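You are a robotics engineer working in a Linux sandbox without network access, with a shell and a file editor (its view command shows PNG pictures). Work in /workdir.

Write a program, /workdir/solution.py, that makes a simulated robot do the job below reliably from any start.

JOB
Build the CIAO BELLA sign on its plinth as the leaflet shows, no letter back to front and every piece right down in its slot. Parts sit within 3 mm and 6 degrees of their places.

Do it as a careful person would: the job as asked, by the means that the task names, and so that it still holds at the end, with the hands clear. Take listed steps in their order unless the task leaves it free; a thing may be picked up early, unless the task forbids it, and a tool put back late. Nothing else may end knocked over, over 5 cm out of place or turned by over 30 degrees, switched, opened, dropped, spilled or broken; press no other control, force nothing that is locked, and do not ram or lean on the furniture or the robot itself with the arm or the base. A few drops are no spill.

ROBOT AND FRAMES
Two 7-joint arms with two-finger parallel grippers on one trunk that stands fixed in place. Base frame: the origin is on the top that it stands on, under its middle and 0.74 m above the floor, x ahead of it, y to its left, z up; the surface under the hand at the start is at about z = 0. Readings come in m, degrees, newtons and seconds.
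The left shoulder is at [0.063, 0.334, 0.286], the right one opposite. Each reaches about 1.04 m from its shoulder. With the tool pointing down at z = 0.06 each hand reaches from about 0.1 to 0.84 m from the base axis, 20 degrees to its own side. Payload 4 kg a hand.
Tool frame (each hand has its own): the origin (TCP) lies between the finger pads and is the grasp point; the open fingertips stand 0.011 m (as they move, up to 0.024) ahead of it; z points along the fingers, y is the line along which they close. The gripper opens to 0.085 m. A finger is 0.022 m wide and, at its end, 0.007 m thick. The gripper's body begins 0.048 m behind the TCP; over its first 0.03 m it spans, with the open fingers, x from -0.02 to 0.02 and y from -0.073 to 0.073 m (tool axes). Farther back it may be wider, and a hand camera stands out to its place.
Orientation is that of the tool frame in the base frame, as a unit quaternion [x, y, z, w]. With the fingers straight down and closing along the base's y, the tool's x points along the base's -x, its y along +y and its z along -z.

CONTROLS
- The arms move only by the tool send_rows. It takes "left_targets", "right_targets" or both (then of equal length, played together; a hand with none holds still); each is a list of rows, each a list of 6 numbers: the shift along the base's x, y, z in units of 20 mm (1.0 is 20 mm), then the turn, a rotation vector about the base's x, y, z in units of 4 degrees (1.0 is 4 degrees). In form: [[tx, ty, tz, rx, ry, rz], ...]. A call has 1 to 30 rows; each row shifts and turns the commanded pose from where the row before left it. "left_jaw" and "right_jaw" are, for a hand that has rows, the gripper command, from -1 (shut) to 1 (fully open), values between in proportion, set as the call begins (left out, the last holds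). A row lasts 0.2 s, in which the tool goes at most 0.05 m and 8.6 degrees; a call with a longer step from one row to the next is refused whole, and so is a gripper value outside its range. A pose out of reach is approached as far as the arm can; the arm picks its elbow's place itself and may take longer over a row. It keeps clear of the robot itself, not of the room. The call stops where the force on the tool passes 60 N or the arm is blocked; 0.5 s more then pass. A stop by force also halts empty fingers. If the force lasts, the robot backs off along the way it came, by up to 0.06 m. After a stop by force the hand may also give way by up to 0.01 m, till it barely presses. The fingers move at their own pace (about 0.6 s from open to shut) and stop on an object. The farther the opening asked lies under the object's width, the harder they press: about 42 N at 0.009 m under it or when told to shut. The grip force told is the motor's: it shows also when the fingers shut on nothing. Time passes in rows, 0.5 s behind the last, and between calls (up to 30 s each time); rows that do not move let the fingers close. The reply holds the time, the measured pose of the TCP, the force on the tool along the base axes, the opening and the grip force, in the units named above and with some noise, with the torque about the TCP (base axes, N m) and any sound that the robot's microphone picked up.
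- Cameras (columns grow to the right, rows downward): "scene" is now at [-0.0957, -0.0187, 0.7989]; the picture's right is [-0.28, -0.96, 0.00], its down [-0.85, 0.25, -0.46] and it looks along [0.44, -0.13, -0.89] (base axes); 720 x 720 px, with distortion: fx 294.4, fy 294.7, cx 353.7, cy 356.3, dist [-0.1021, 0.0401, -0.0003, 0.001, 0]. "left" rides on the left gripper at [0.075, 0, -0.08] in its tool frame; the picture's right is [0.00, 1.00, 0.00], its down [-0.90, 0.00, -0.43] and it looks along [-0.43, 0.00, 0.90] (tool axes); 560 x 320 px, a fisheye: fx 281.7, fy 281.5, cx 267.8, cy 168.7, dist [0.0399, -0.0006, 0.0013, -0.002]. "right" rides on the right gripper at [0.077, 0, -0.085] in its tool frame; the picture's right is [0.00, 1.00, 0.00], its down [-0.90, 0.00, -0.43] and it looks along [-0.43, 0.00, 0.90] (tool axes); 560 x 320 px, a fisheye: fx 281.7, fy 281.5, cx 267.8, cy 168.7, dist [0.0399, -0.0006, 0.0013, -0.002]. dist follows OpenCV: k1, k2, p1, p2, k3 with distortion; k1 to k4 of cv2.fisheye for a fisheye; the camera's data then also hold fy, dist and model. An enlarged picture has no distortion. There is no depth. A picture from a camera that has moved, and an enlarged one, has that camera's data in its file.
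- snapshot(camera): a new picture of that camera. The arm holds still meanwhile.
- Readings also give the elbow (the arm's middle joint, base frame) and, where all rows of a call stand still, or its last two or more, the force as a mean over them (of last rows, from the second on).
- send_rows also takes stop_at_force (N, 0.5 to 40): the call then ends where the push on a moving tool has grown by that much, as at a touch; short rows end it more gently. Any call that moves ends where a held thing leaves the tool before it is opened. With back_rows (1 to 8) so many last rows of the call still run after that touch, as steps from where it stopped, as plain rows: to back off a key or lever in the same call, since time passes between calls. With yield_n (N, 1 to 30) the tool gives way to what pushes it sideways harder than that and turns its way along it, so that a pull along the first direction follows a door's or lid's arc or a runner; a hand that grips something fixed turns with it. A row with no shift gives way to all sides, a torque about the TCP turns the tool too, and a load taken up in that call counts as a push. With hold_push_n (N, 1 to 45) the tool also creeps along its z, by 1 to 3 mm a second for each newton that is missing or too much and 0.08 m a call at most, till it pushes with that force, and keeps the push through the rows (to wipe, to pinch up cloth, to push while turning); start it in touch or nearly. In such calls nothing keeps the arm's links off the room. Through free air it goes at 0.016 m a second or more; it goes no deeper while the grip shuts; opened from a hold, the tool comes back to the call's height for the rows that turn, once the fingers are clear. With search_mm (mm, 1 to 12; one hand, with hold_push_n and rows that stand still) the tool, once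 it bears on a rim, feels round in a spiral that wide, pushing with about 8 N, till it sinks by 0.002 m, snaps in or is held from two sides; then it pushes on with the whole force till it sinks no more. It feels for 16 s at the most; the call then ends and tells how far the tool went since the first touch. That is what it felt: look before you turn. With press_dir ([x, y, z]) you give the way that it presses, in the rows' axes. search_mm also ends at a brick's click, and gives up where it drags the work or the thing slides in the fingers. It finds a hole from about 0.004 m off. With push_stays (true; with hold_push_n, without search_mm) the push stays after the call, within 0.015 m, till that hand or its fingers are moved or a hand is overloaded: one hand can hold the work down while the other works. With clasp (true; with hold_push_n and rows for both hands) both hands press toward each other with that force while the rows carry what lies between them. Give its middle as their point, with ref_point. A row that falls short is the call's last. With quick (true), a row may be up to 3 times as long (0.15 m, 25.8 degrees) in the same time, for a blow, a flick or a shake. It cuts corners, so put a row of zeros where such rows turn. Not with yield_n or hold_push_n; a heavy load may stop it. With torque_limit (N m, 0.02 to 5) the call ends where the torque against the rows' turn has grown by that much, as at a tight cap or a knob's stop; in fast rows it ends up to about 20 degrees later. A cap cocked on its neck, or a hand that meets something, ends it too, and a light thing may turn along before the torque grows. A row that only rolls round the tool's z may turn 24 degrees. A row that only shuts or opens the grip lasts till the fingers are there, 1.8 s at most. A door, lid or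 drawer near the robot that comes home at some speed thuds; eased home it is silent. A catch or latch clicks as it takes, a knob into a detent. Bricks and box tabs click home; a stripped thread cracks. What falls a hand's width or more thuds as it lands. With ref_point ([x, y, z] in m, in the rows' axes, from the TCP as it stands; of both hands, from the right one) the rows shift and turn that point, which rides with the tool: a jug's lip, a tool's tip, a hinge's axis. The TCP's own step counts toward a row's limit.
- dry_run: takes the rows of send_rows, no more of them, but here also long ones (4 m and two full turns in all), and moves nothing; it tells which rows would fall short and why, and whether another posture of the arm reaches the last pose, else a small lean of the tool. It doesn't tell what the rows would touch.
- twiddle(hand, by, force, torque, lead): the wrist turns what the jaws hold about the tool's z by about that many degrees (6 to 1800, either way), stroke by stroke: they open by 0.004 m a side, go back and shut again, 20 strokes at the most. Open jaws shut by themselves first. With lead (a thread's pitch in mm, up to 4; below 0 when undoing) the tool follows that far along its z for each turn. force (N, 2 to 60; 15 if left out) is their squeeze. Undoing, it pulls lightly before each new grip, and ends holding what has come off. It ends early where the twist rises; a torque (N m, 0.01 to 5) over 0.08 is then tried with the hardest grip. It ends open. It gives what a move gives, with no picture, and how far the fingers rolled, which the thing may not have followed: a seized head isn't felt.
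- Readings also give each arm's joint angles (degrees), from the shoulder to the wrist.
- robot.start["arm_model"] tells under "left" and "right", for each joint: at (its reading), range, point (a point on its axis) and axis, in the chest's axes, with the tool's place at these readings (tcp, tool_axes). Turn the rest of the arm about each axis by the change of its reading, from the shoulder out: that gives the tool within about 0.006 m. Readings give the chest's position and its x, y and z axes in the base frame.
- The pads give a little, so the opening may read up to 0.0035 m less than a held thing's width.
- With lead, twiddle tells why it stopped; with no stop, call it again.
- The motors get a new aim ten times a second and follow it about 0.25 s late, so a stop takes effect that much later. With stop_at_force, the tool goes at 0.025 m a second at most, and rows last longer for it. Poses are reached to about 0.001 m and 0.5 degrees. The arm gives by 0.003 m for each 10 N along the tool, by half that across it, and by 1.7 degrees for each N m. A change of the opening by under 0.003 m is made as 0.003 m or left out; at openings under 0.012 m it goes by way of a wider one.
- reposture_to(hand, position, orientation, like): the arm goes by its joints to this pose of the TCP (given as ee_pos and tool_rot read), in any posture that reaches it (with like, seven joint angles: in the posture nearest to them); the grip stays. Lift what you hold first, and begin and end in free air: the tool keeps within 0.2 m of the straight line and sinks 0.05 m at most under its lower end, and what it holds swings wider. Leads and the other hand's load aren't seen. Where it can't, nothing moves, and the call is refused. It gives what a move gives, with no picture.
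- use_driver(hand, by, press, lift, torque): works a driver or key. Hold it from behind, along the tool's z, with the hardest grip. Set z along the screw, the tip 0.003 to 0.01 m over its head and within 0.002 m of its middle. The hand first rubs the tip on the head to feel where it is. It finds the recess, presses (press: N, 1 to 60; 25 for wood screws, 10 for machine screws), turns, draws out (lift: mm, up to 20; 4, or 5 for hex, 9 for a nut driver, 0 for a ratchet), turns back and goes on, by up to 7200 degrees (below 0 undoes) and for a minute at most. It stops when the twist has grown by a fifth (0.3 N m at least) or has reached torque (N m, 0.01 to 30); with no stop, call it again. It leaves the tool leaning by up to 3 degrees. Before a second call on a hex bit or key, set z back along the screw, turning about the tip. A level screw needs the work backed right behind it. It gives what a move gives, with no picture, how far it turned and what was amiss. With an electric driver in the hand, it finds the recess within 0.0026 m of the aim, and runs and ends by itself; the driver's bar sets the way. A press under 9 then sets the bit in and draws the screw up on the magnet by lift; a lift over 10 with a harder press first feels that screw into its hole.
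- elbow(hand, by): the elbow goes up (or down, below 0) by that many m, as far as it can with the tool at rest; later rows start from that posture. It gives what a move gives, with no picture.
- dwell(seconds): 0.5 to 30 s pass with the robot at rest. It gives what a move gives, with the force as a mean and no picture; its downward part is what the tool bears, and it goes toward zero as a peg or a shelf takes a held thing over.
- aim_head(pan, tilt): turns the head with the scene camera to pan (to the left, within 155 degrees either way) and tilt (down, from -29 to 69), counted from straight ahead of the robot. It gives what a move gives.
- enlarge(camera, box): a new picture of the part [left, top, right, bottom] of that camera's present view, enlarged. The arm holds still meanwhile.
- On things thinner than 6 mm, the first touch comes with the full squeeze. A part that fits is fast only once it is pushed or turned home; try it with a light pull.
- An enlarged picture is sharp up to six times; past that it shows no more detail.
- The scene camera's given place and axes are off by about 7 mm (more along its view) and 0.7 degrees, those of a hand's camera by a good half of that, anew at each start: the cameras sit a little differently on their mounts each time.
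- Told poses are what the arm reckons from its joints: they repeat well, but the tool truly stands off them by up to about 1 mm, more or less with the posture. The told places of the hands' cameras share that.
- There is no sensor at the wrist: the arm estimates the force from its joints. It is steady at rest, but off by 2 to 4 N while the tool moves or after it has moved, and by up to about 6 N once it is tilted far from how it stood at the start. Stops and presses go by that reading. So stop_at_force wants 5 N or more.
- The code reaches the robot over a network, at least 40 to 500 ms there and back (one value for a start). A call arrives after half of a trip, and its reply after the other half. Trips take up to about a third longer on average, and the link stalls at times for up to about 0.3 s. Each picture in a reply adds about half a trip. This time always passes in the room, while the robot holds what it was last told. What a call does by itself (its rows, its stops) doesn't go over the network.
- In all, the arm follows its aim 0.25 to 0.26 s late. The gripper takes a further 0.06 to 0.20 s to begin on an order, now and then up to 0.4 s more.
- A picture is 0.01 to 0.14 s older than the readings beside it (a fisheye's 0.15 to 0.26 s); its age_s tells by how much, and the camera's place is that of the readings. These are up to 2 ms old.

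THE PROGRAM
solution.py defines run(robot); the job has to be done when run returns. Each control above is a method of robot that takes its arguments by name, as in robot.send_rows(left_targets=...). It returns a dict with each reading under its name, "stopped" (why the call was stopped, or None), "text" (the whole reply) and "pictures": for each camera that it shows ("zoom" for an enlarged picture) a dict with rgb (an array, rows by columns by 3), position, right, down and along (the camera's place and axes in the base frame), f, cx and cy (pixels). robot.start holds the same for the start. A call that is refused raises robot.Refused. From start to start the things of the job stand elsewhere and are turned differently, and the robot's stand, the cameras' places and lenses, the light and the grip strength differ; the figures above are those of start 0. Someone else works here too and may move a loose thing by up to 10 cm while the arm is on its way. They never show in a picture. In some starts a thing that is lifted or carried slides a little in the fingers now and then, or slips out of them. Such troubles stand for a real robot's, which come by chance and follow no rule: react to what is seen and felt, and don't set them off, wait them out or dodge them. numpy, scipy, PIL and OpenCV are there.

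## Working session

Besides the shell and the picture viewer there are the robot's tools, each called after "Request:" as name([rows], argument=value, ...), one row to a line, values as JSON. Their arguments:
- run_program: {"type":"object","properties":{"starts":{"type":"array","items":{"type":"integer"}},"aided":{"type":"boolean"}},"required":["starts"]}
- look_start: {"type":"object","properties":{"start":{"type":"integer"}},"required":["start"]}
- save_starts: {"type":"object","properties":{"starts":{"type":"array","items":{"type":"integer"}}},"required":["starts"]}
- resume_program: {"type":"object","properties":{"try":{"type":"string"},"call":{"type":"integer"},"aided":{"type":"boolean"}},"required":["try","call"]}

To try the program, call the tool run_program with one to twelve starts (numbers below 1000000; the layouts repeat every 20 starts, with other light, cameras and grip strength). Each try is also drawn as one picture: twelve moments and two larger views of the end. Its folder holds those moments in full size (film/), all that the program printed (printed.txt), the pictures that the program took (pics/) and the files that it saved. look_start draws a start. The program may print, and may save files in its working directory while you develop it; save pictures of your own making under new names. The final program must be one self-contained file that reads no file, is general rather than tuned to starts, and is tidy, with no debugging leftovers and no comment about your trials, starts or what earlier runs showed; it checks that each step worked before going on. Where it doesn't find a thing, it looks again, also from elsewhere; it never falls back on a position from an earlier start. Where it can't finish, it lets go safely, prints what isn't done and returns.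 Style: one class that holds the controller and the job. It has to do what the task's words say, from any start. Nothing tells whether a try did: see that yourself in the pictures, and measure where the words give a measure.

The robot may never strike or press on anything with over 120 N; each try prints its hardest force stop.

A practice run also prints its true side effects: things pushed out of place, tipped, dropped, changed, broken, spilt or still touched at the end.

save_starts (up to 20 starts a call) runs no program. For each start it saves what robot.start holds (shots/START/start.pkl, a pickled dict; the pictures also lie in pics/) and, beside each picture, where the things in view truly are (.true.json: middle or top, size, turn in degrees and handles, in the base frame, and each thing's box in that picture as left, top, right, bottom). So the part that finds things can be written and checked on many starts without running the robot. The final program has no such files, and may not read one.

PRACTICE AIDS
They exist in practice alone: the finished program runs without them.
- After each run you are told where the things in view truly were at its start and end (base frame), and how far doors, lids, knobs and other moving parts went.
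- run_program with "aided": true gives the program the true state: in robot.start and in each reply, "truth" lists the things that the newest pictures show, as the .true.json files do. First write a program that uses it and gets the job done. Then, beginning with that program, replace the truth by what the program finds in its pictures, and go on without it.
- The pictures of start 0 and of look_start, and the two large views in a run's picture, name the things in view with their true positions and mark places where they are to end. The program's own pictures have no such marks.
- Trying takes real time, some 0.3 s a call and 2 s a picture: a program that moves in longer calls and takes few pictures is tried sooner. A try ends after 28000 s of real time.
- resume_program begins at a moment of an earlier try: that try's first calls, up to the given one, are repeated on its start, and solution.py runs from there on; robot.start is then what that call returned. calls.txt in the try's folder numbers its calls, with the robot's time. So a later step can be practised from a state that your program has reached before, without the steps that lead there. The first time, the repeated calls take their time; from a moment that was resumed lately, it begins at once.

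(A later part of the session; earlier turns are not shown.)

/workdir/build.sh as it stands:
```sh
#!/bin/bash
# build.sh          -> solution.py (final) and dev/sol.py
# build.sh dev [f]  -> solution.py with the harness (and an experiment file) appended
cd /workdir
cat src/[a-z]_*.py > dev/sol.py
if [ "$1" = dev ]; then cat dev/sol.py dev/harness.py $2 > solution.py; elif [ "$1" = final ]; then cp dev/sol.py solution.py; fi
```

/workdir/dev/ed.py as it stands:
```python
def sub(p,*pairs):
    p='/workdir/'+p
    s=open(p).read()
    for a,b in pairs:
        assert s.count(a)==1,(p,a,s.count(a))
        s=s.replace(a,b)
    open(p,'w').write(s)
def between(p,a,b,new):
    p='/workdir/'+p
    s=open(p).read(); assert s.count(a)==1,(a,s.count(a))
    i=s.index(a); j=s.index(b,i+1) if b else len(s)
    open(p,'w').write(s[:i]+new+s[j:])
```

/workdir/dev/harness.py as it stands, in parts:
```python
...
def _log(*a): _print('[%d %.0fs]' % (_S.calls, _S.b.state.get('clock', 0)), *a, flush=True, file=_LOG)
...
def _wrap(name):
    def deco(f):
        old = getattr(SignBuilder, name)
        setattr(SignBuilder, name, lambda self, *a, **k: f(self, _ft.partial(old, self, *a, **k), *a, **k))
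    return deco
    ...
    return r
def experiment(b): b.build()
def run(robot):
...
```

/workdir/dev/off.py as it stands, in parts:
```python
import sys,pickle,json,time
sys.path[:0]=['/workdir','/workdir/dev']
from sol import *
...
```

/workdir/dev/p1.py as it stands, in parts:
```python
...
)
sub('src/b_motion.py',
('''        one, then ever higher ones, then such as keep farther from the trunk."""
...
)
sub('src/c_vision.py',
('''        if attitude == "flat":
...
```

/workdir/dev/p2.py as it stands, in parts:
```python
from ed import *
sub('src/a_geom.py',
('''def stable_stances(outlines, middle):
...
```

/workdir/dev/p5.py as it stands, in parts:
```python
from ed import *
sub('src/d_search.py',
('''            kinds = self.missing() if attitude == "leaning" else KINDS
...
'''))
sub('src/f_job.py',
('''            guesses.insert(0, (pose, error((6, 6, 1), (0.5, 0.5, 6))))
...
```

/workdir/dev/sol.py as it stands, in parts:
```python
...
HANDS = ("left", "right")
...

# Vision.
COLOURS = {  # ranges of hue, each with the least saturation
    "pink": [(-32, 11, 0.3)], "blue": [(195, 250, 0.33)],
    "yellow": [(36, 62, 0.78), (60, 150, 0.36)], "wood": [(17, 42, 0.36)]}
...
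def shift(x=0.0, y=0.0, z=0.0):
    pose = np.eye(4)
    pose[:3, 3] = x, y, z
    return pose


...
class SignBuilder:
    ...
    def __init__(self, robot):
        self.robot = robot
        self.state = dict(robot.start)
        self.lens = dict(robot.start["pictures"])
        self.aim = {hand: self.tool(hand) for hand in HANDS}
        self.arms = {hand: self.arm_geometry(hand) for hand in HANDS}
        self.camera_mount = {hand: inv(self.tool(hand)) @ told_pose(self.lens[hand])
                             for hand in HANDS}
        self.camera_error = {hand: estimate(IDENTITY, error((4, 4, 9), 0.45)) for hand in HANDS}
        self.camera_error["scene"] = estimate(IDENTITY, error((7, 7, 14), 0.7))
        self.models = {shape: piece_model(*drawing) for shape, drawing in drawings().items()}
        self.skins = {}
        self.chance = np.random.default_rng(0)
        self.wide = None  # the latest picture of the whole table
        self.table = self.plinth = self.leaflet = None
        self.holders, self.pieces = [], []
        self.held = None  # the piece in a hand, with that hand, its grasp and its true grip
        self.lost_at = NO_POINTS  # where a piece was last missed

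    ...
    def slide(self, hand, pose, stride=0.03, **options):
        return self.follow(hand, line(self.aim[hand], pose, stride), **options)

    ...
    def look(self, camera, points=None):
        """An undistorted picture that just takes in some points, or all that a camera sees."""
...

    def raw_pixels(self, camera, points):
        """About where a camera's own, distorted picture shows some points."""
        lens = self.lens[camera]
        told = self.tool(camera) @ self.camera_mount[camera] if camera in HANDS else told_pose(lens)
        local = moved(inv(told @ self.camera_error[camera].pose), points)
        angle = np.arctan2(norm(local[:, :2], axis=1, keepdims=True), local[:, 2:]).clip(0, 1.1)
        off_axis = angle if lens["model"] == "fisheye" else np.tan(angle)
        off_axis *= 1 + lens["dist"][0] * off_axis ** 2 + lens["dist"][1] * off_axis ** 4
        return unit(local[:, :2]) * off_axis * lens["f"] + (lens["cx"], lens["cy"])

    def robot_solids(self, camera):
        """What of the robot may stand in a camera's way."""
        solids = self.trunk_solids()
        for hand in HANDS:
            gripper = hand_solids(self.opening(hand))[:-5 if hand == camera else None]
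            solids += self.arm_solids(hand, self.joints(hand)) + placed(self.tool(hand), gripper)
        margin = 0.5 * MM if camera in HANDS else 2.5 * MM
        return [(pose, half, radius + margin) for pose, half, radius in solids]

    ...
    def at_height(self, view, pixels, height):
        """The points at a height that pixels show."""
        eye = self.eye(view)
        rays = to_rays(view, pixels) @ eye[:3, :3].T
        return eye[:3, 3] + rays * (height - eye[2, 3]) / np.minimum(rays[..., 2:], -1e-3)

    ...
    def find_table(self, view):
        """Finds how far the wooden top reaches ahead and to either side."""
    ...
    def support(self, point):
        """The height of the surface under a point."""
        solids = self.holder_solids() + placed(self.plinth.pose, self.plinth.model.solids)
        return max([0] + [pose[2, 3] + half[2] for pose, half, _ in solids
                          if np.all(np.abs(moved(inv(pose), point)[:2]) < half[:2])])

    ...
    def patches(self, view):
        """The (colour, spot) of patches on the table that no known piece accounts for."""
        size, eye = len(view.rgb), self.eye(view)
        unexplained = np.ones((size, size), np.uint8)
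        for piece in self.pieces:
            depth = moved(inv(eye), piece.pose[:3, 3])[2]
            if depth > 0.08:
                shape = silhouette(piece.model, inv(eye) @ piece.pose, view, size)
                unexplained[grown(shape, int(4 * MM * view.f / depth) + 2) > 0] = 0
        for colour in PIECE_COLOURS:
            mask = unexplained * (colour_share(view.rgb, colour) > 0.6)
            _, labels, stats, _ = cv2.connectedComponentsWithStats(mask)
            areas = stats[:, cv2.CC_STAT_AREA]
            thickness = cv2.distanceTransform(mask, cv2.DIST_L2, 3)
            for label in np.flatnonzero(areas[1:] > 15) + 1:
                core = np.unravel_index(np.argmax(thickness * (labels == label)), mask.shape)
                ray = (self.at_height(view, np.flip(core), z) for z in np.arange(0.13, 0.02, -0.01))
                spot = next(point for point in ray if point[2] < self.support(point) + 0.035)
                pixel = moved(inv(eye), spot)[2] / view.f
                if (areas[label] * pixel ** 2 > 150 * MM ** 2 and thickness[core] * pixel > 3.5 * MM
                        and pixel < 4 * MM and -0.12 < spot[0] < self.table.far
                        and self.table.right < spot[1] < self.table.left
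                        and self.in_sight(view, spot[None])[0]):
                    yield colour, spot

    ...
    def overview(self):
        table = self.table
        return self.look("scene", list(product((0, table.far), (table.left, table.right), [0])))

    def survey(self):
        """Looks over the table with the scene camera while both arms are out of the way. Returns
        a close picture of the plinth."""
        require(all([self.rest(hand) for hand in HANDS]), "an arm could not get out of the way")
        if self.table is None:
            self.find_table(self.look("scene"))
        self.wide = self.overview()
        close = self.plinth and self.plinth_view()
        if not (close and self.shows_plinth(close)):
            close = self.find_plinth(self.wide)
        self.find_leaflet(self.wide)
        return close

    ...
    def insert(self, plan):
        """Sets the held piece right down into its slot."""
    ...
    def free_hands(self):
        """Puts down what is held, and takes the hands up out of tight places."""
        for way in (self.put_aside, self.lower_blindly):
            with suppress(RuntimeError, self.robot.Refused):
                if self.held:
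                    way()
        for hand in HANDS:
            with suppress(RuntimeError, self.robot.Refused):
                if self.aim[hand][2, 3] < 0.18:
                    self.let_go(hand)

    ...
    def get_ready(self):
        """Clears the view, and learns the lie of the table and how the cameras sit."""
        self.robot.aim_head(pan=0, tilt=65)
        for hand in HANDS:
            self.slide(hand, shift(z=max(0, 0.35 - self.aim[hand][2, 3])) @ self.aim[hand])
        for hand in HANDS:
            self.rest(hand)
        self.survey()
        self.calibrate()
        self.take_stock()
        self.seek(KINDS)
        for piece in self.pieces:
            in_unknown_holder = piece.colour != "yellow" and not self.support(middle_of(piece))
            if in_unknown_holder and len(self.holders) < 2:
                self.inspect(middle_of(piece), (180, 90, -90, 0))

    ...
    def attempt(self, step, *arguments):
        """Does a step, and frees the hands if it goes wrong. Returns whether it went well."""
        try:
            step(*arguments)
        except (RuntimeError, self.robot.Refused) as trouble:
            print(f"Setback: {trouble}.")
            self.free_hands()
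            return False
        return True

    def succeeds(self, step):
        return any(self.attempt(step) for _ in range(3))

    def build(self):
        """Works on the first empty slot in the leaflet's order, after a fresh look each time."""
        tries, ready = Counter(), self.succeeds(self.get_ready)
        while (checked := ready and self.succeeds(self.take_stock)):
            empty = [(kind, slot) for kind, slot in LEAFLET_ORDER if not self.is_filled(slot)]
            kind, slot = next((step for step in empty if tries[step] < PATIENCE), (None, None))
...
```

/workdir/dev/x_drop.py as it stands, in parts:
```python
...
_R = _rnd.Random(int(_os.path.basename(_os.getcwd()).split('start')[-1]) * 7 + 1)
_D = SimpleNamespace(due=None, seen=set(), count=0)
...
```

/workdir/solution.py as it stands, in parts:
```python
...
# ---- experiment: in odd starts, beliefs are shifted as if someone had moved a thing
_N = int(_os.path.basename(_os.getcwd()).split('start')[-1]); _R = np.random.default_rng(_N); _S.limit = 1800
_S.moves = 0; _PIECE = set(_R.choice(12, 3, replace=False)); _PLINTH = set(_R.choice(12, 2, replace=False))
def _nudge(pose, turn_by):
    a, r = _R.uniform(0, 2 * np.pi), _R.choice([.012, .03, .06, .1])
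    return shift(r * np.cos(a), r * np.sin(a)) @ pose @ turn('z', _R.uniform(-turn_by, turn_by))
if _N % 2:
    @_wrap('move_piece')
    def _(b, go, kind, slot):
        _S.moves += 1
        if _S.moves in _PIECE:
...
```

```bash
cd /workdir/dev; cat > /tmp/e.py <<'EOF'
import sys; sys.path.insert(0,'/workdir/dev')
from ed import *
sub('src/d_search.py',
("""                ray = (self.at_height(view, np.flip(core), z) for z in np.arange(0.13, 0.02, -0.01))
                spot = next(point for point in ray if point[2] < self.support(point) + 0.035)
""","""                for height in np.linspace(0.13, 0.03, 11):
                    spot = self.at_height(view, np.flip(core), height)
                    if height < self.support(spot) + 0.035:
                        break
"""),
("""        if self.table is None:
            self.find_table(self.look("scene"))
        self.wide = self.overview()
""","""        if self.table is None:
            self.find_table(self.look("scene"))
        self.wide = self.overview()
"""))
sub('src/f_job.py',
("""        self.robot.aim_head(pan=0, tilt=65)
        for hand in HANDS:
            self.slide(hand, shift(z=max""","""        for hand in HANDS:
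            self.slide(hand, shift(z=max"""),
("""            with suppress(RuntimeError, self.robot.Refused):
                if self.held:""","""            with suppress(*self.troubles):
                if self.held:"""),
("""            with suppress(RuntimeError, self.robot.Refused):
                if self.aim""","""            with suppress(*self.troubles):
                if self.aim"""),
("        except (RuntimeError, self.robot.Refused) as trouble:","        except self.troubles as trouble:"),
("""    def succeeds(self, step):
        return any(self.attempt(step) for _ in range(3))
""","""    def succeeds(self, step):
        \"\"\"Tries a step that looks over the table, if need be again with the head turned aside.\"\"\"
        for pan in HEAD_PANS:
            self.turn_head(pan)
            if self.attempt(step):
                return True
        return False
"""))
sub('src/c_vision.py',
("""    def raw_pixels(self, camera, points):""","""    def turn_head(self, pan):
        \"\"\"Aims the scene camera down at the table, and takes a picture to learn where it is.\"\"\"
        if pan != self.pan:
            self.robot.aim_head(pan=pan, tilt=HEAD_TILT)
            self.pan = pan
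            self.look("scene")

    def raw_pixels(self, camera, points):"""))
sub('src/a_geom.py',
("# Vision.\n","# Vision.\nHEAD_TILT, HEAD_PANS = 65, (0, 15, -15)\n"))
sub('src/b_motion.py',
("""        self.state = dict(robot.start)
""","""        self.troubles = (RuntimeError, ValueError, cv2.error, robot.Refused)  # that end a step
        self.state = dict(robot.start)
"""),
("""        self.wide = None  # the latest""","""        self.pan = None  # where the head was last turned to
        self.wide = None  # the latest"""))
EOF
python /tmp/e.py; cd ..; awk 'length>100' src/*.py; ./build.sh; python -m pyflakes dev/sol.py; cat dev/off.py; grep -n "def \|^class " dev/sol.py | wc -l
```

```text
import sys,pickle,json,time
sys.path[:0]=['/workdir','/workdir/dev']
from sol import *
from mont import mont
np.set_printoptions(precision=3,suppress=True,linewidth=160)
class Fake:
    class Refused(Exception): pass
    def __init__(s,start): s.start=start
    def dry_run(s,**k): return {'text':'every row is in reach'}
def builder(n): return SignBuilder(Fake(pickle.load(open(f'/workdir/shots/{n%20}/start.pkl','rb'))))
def truth(n):
    T={}
    for c in ['scene','left','right']:
        for t in json.load(open(f'/workdir/shots/{n%20}/pics/000_{c}.true.json'))['things']: T[(t['name'],tuple(t['centre']))]=t
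    return list(T.values())
def kind_of(t):
    w=t['name'].split()
    return 'yellow lemon' if 'lemon' in w else f'{w[0]} {w[1].upper()}' if w[-1]=='letter' else None
def true_pieces(b,T):
    out=[]
    for t in T:
        k=kind_of(t)
        if k:
            pose=shift(*t['centre'][:2],t['foot_top_z'][0]+TAB)@turn('z',t['yaw'])
            if t['centre'][2]<.012: pose=shift(*t['centre'][:2],.009)@turn('z',t['yaw'])@turn('x',-90)@shift(z=-.0205)
            out.append(SimpleNamespace(**vars(estimate(pose,error((3,3,1),(.3,.3,3)))),kind=k,colour=k.split()[0],model=b.models[k.split()[1]],slot=None,sure=True,views=[]))
    return out
def as_view(p,camera=None):
    return SimpleNamespace(camera=camera or p['cam'],told=told_pose(p),error=estimate(np.eye(4),error(.4,.06)),f=p['f'],centre=np.array([p['cx'],p['cy']]),solids=[box(np.eye(4),(5,5,5),(6,6,6))],rgb=cv2.GaussianBlur(p['rgb'].astype(np.float32),(0,0),.8),grey=np.ones(p['rgb'].shape[:2]))
def load_png(f,camera):
    p=json.load(open(f[:-4]+'.json')); p['rgb']=cv2.imread(f)[...,::-1]; return as_view(p,camera)
def overlay(b,view,things,text='',zoom=1):
    im=np.ascontiguousarray(view.rgb[...,::-1]).clip(0,255).astype(np.uint8)
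    im=cv2.resize(im,None,fx=zoom,fy=zoom,interpolation=cv2.INTER_CUBIC)
    for th in things:
        m=b.match_edges(view,th,1.2*MM)
        if not len(m.point): continue
        miss=np.sum(moved(inv(b.eye(view))@th.pose,m.point)*m.plane,axis=1)
        for u,f,e in zip(b.project(view,moved(th.pose,m.point)),m.found,miss):
            cv2.circle(im,tuple(int(v) for v in np.rint(((u+.5)*zoom-.5)*8)),10,(0,0,255) if not f else (0,255,0) if abs(e)<.3*MM+.3*m.pixel else (0,255,255),-1,cv2.LINE_AA,3)
    for i,t in enumerate(text.split('\n')): cv2.putText(im,t,(5,20+20*i),0,.6,(255,255,255),2)
    return im
def true_world(n):
    b=builder(n); T=truth(n)
    pl=[t for t in T if 'plinth' in t['name']][0]
    b.plinth=SimpleNamespace(**vars(estimate(shift(*pl['centre'][:2])@turn('z',pl['yaw']),error((10,10,1),(.3,.3,3)))),model=plinth_model(),colour='white')
    lf=[t for t in T if 'leaflet' in t['name']][0]
    b.leaflet=shift(*lf['centre'][:2])@turn('z',lf['yaw'])@shift(y=-.0965)
    x,y=pl['centre'][:2]
    b.table=SimpleNamespace(far=x+.457,left=y+.63,right=y-.63)
    b.pieces=true_pieces(b,T)
    b.holders=[shift(*t['centre'][:2])@turn('z',t['yaw']) for t in T if 'holder' in t['name']]
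    return b

def load(f):
    import os,re
    n=int(re.search(r'start(\d+)',f).group(1)); b=builder(n)
    class U(pickle.Unpickler):
        def persistent_load(s,pid):
            if pid[0]=='model': return b.models[pid[1]]
            if pid[0]=='none': return None
            rgb=cv2.imread(os.path.dirname(f)+'/'+pid[1]+'.png')[...,::-1].astype(np.float32)
            return rgb if pid[0]=='rgb' else grown((rgb.min(axis=2) > 0.7 * rgb.max(axis=2) - 6).astype(np.uint8), 1)
    d,more=U(open(f,'rb')).load(); vars(b).update(d)
    if b.plinth: b.plinth.model=plinth_model()
    return b,SimpleNamespace(**more)
199
python3.13: No module named pyflakes
```

```bash
cd /workdir
for f in $(grep -l "slipped out" runs/01[0-6]*/log.txt runs/021*/log.txt); do echo "== $f"; grep -B4 -A5 "slipped out" $f | grep -v "survey\|check" | cut -c1-200; done 2>/dev/null | head -90
```

```text
== runs/015_start10/log.txt
[68 210s]   loose pink B (372.2 -483.2 21.8 h-85.5 l0.1) d0.06 s1.00 moved [-0.3 -0.1 -0.1]
[70 213s]   follow  off [ 0.  -0.3 -0.2] F [-0.8, 2.4, 2.3] w 0.016 41.0 1.7s
[73 218s] DROP pink B (343.9 -339.8 152.8 h-86.7 l0.3)
[75 222s]   forget pink B (319.4 -218.4 152.5 h-87.7 l0.2) d0.06 s1.00
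[75 222s] Setback: the pink B slipped out of the fingers.
[80 226s] TRUTH pink b letter [0.343, -0.34, 0.04] -87.0
[81 226s]   + scene pink B (343.8 -340.2 14.9 h-86.7 l0.2) d0.06 s0.95 
[84 246s] APPROACH True pink B (343.8 -340.2 14.9 h-86.7 l0.2) d0.06 s0.95 right lean 0 w16 cost 2.0 ('low', 0) [  2.  13.   4. 131.  -1.  36. -84.]
[85 246s]   loose pink B (342.9 -339.9 16.0 h-86.7 l0.0) d0.03 s1.00 moved [-0.3 -0.8  1.2]
--
[243 594s]   loose blue C (284.8 178.0 22.0 h61.6 l0.0) d0.27 s0.94 moved [-0.3 -0.4  0. ]
[245 598s]   follow  off [ 0.7 -0.1  0.5] F [-1.4, 1.5, 1.7] w 0.016 40.9 1.8s
[248 605s] DROP blue C (330.5 11.6 174.6 h-63.2 l0.4)
[250 608s]   forget blue C (336.1 -16.4 184.5 h-86.2 l0.3) d0.27 s0.94
[250 608s] Setback: the blue C slipped out of the fingers.
[253 618s] reposture right True [  46.  -37.   67.   99.   33.   96. -145.] -> [ -65.    0.    0.   98.    0.   82. -100.]
[256 618s] TRUTH blue c letter [0.258, 0.148, 0.032] 107.0
[257 618s]   rec upright scene 257 [0.264 0.129 0.03 ] blue A h83 l0 d0.81 | blue C h-86 l0 d0.81 | blue O h92 l0 d0.81
[257 618s]   rec flat scene 257 [0.264 0.129 0.03 ] blue C h165 l90 d0.75 | blue C h-142 l90 d0.80 | blue A h-3 l90 d0.81
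--
[319 1031s]   loose blue C (252.2 166.8 44.1 h107.2 l121.7) d0.14 s0.98 moved [ 2.1 -0.1  2.5]
[321 1035s]   follow  off [-0.1  0.   0.4] F [0.1, 3.1, 0.5] w 0.018 40.5 1.8s
[325 1047s] stop: stopped in row 8 (right hand): the held thing left the tool; the commanded pose is now the measured one
[325 1049s]   forget blue C (157.9 -28.1 193.0 h-9.2 l128.6) d0.14 s0.98
[325 1049s] Setback: the blue C slipped out of the fingers.
[328 1058s] reposture right True [-101.    1.  -36.   97.    1.   82.   73.] -> [-65.   0.   0.  98.   0.  82.  73.]
[331 1058s] TRUTH blue c letter [0.185, -0.016, 0.009] -127.0 blue i letter [0.367, -0.416, 0.046] -86.0
[332 1058s]   + scene blue I (369.7 -417.2 17.6 h94.5 l0.1) d0.07 s0.98 
[333 1058s]   rec upright scene 333 [ 0.19 -0.02  0.03] blue A h104 l0 d0.74 | blue I h104 l0 d0.80 | blue O h129 l0 d0.81
--
[341 1102s]   loose blue C (202.8 -29.2 7.8 h-127.7 l91.3) d0.33 s0.96 moved [0.  0.3 0.3]
[343 1107s]   follow  off [-0.4 -0.3  0.2] F [-1.5, 1.0, 0.7] w 0.05 40.3 2.0s
[344 1107s] stop: stopped in row 5 (left hand): the held thing left the tool; the commanded pose is now the measured one
[344 1108s]   forget blue C (202.4 -29.8 53.8 h-127.7 l91.6) d0.33 s0.96
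[344 1108s] Setback: the blue C slipped out of the fingers.
[349 1122s] reposture left True [ 38. -26.  73.  99.  25.  89. -64.] -> [-65.   0.   0.  98.   0.  82. -32.]
[352 1122s] TRUTH blue c letter [0.185, -0.018, 0.009] -129.0
[353 1122s]   rec upright scene 353 [ 0.192 -0.02   0.03 ] blue A h103 l0 d0.72 | blue I h104 l0 d0.80 | blue O h131 l0 d0.81
[353 1122s]   rec flat scene 353 [ 0.192 -0.02   0.03 ] blue C h-129 l90 d0.13 | blue O h-127 l90 d0.42 | blue C h-133 l90 d0.69
--
[447 1373s]   follow  off [-0.2  0.1 -0.3] F [-1.0, 1.6, 0.7] w 0.016 40.5 1.8s
[452 1378s]   held d0.20 slid [-0.7  0.7  1. ] [0.2 1.  0.1] in slot (1.3 -1.2 96.2 h180.0 l1.0) plinth moved [-0.5 -0.   0. ] agree [0.74 0.92]
[453 1389s] DROP blue I (336.7 -80.1 137.4 h90.1 l0.2)
[455 1392s]   forget blue I (336.7 -80.2 137.6 h90.1 l0.2) d0.20 s0.77
[455 1392s] Setback: the blue I slipped out of the fingers.
[458 1399s] reposture right True [-18.  -2.  47.  99.   1.  82.  44.] -> [-65.   0.   0.  98.   0.  82.  44.]
[461 1399s] TRUTH blue i letter [0.337, -0.081, 0.116] -89.0
[462 1399s]   + scene blue I (338.6 -81.1 88.9 h90.4 l0.1) d0.13 s0.97 ('high', 2)
--
[501 1502s]   loose blue O (251.5 273.7 22.1 h60.2 l0.2) d0.15 s0.95 moved [-0.4  0.2  0.1]
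[503 1505s]   follow  off [-0.4 -0.2  0.3] F [-0.9, 0.9, 0.9] w 0.016 41.0 1.7s
[506 1509s] DROP blue O (264.5 260.6 124.5 h61.1 l0.5)
[508 1512s]   forget blue O (335.6 167.2 156.6 h67.6 l0.5) d0.15 s0.95
[508 1512s] Setback: the blue O slipped out of the fingers.
[513 1517s] TRUTH blue o letter [0.267, 0.262, 0.062] -120.0
[514 1517s]   + scene blue O (272.7 266.4 25.7 h60.8 l0.2) d0.09 s0.98 
[517 1539s] REFUSED reposture_to it found no way there; nothing moved
== runs/015_start11/log.txt
[119 436s]   loose pink E (209.5 307.7 21.8 h113.4 l0.1) d0.15 s0.69 moved [ 0.1  0.1 -0.1]
[121 440s]   follow  off [0.  0.  0.3] F [1.5, -1.2, 0.6] w 0.016 41.1 1.6s
[124 446s] DROP pink E (258.5 180.1 124.8 h-146.2 l0.1)
[126 449s]   forget pink E (266.3 147.7 124.1 h-123.5 l0.1) d0.15 s0.69
[126 449s] Setback: the pink E slipped out of the fingers.
[129 460s] reposture right True [-123.   45. -116.   96.   40.  103.  -47.] -> [-65.   0.   0.  98.   0.  82.   8.]
[132 460s] TRUTH pink e letter [0.14, 0.315, 0.009] 172.0
[133 460s]   rec upright scene 133 [0.139 0.296 0.03 ] pink L h-80 l0 d0.66 | pink L h108 l0 d0.68 | pink B h-91 l0 d0.69
[133 460s]   rec flat scene 133 [0.139 0.296 0.03 ] pink E h172 l90 d0.09 | pink B h171 l90 d0.33 | pink B h-8 l90 d0.39
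--
[509 1514s]   loose blue C (278.1 339.1 22.0 h113.3 l0.1) d0.05 s0.98 moved [0.7 0.3 0.1]
[511 1517s]   follow  off [ 0.1 -0.1 -0.2] F [-1.1, -1.3, -0.6] w 0.016 40.6 1.6s
[514 1523s] DROP blue C (324.1 183.6 167.6 h-130.8 l7.8)
[516 1526s]   forget blue C (332.0 152.6 179.1 h-108.4 l4.0) d0.05 s0.98
[516 1526s] Setback: the blue C slipped out of the fingers.
[519 1536s] reposture right True [-14.  -2.  50. 100.   2.  82.  -2.] -> [-65.   0.   0.  98.   0.  82.  -0.]
[522 1536s] TRUTH blue c letter [0.447, 0.253, 0.009] 94.0
[523 1536s]   rec upright scene 523 [0.447 0.243 0.03 ] blue A h15 l0 d0.69 | blue C h-157 l0 d0.75 | blue C h155 l0 d0.76
[523 1536s]   rec flat scene 523 [0.447 0.243 0.03 ] blue C h94 l90 d0.18 | blue O h-89 l90 d0.42 | blue A h-88 l90 d0.61
--
[641 1815s]   loose blue I (298.5 -224.6 21.9 h91.5 l0.0) d0.13 s0.99 moved [-0.4  0.1 -0.1]
[643 1818s]   follow  off [ 0.3 -0.1  0.4] F [0.2, 0.8, 2.2] w 0.016 40.6 1.6s
[646 1822s] DROP blue I (316.0 -96.2 148.7 h90.8 l0.3)
[648 1824s]   forget blue I (328.8 14.5 174.2 h90.3 l0.1) d0.13 s0.99
[648 1824s] Setback: the blue I slipped out of the fingers.
[651 1832s] reposture left True [ 10.  -5.  70. 100.   5.  82.  35.] -> [-65.   0.   0.  98.   0.  82.  40.]
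[654 1832s] TRUTH blue i letter [0.314, -0.096, 0.132] -89.0
[655 1832s]   + scene blue I (322.6 -97.4 95.1 h90.7 l0.3) d0.09 s0.98 
--
[724 1953s]   follow  off [ 0.2 -0.2 -0.2] F [1.6, 0.1, 3.2] w 0.016 41.3 1.4s
[729 1957s]   held d0.17 slid [-1.1 -0.3 -2.9] [-0.3  1.7  0. ] 
```

```bash
cd /workdir; for f in runs/0*/log.txt; do if ! grep -q "DROP" $f && grep -q "slipped out" $f; then echo "== $f"; grep -B2 -A0 "slipped out" $f | cut -c1-170; fi; done 2>/dev/null | head -50; ls runs | awk -F_ '{print $1}' | uniq -c | tr '\n' ' '
```

```text
== runs/016_start20/log.txt
[230 449s] stop: stopped in row 7 (left hand): the held thing left the tool; the commanded pose is now the measured one
[230 451s]   forget pink A (362.8 -146.4 155.0 h90.0 l0.0) d0.10 s1.00
[230 451s] Setback: the pink A slipped out of the fingers.
      1 002       1 003       1 004       1 005       1 006       2 007       2 010       1 011       4 013       4 014       6 015       8 016       8 017       1 018       1 019       1 020      12 021 
```

```bash
cd /workdir; cat dev/x_drop.py; python - <<'EOF'
import sys; sys.path.insert(0,'/workdir/dev')
from ed import *
sub('dev/harness.py',("def experiment(b): b.build()","""@_wrap('attempt')
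def _(b, go, step, *a):
    def logged(*a):
        try: step(*a)
        except (ValueError, cv2.error): _log('BUG', _tb.format_exc()); raise
    return go.func(b, logged, *a)
def experiment(b): b.build()"""))
EOF
```

```text
# ---- experiment: open the fingers by force at a random moment of some carries
_S.limit = 2300
_R = _rnd.Random(int(_os.path.basename(_os.getcwd()).split('start')[-1]) * 7 + 1)
_D = SimpleNamespace(due=None, seen=set(), count=0)
@_wrap('move_piece')
def _(b, go, kind, slot):
    _D.due = None
    if slot not in _D.seen and _D.count < 5 and _R.random() < .5: _D.due = _R.choice([1, 1, 1, 1, 1, 2, 2, 0]); _D.count += 1
    _D.seen.add(slot)
    return go()
_follow = SignBuilder.follow
def _dropping(b, hand, path, opening=None, **o):
    if b.held and _D.due is not None and not o:
        _D.due -= 1
        if _D.due < 0:
            _D.due = None; k = _R.randint(min(4, len(path)) if len(path) == 7 else 1, len(path))
            _follow(b, hand, path[:k]); _log('DROP', b.held.kind, _p(b.held.pose))
            b.robot.send_rows(**{hand + '_targets': [[0] * 6] * 3, hand + '_jaw': 2 * (b.opening(hand) + .005) / .085 - 1})
            return _follow(b, hand, (path[k:] + [path[-1]] * 3)[:3], 0)
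    return _follow(b, hand, path, opening, **o)
SignBuilder.follow = _dropping
@_wrap('survey')
def _(b, go):
    r = go()
    if len(b.lost_at) and _S.truth and getattr(_D, 'last', None) is not b.lost_at:
        _D.last = b.lost_at
        b.robot.enlarge(camera='scene', box=[0, 0, 720, 720])
        _log('TRUTH', *['%s %s %s' % (t['name'], t['centre'], t.get('yaw')) for t in _S.truth if ('letter' in t['name'] and 'holder' not in t['name'] or 'lemon' in t['name']) and not any(norm(np.subtract(t['centre'][:2], middle_of(p)[:2])) < .012 for p in b.pieces)])
    return r
```

```bash
cd /workdir; cp dev/x_drop.py dev/x_mix.py; python - <<'EOF'
p='/workdir/dev/x_mix.py'
s=open(p).read()
s=s.replace("_D.count < 5 and _R.random() < .5","_N % 4 and _D.count < 4 and _R.random() < .4")
s+='''_N = int(_os.path.basename(_os.getcwd()).split('start')[-1])
if _N % 4 == 0:
    HEAD_PANS = (15, -15, 0)
    @_wrap('succeeds')
    def _(b, go, step):
        global HEAD_PANS
        HEAD_PANS = HEAD_PANS[1:] + HEAD_PANS[:1]; _log('pan', HEAD_PANS[0])
        return go()
'''
open(p,'w').write(s)
EOF
./build.sh dev dev/x_mix.py; python -c "import ast;ast.parse(open('solution.py').read())"; rm -rf runs/015*/dbg runs/013*/dbg runs/014*/dbg runs/010*/dbg
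```

```text
(no output)
```

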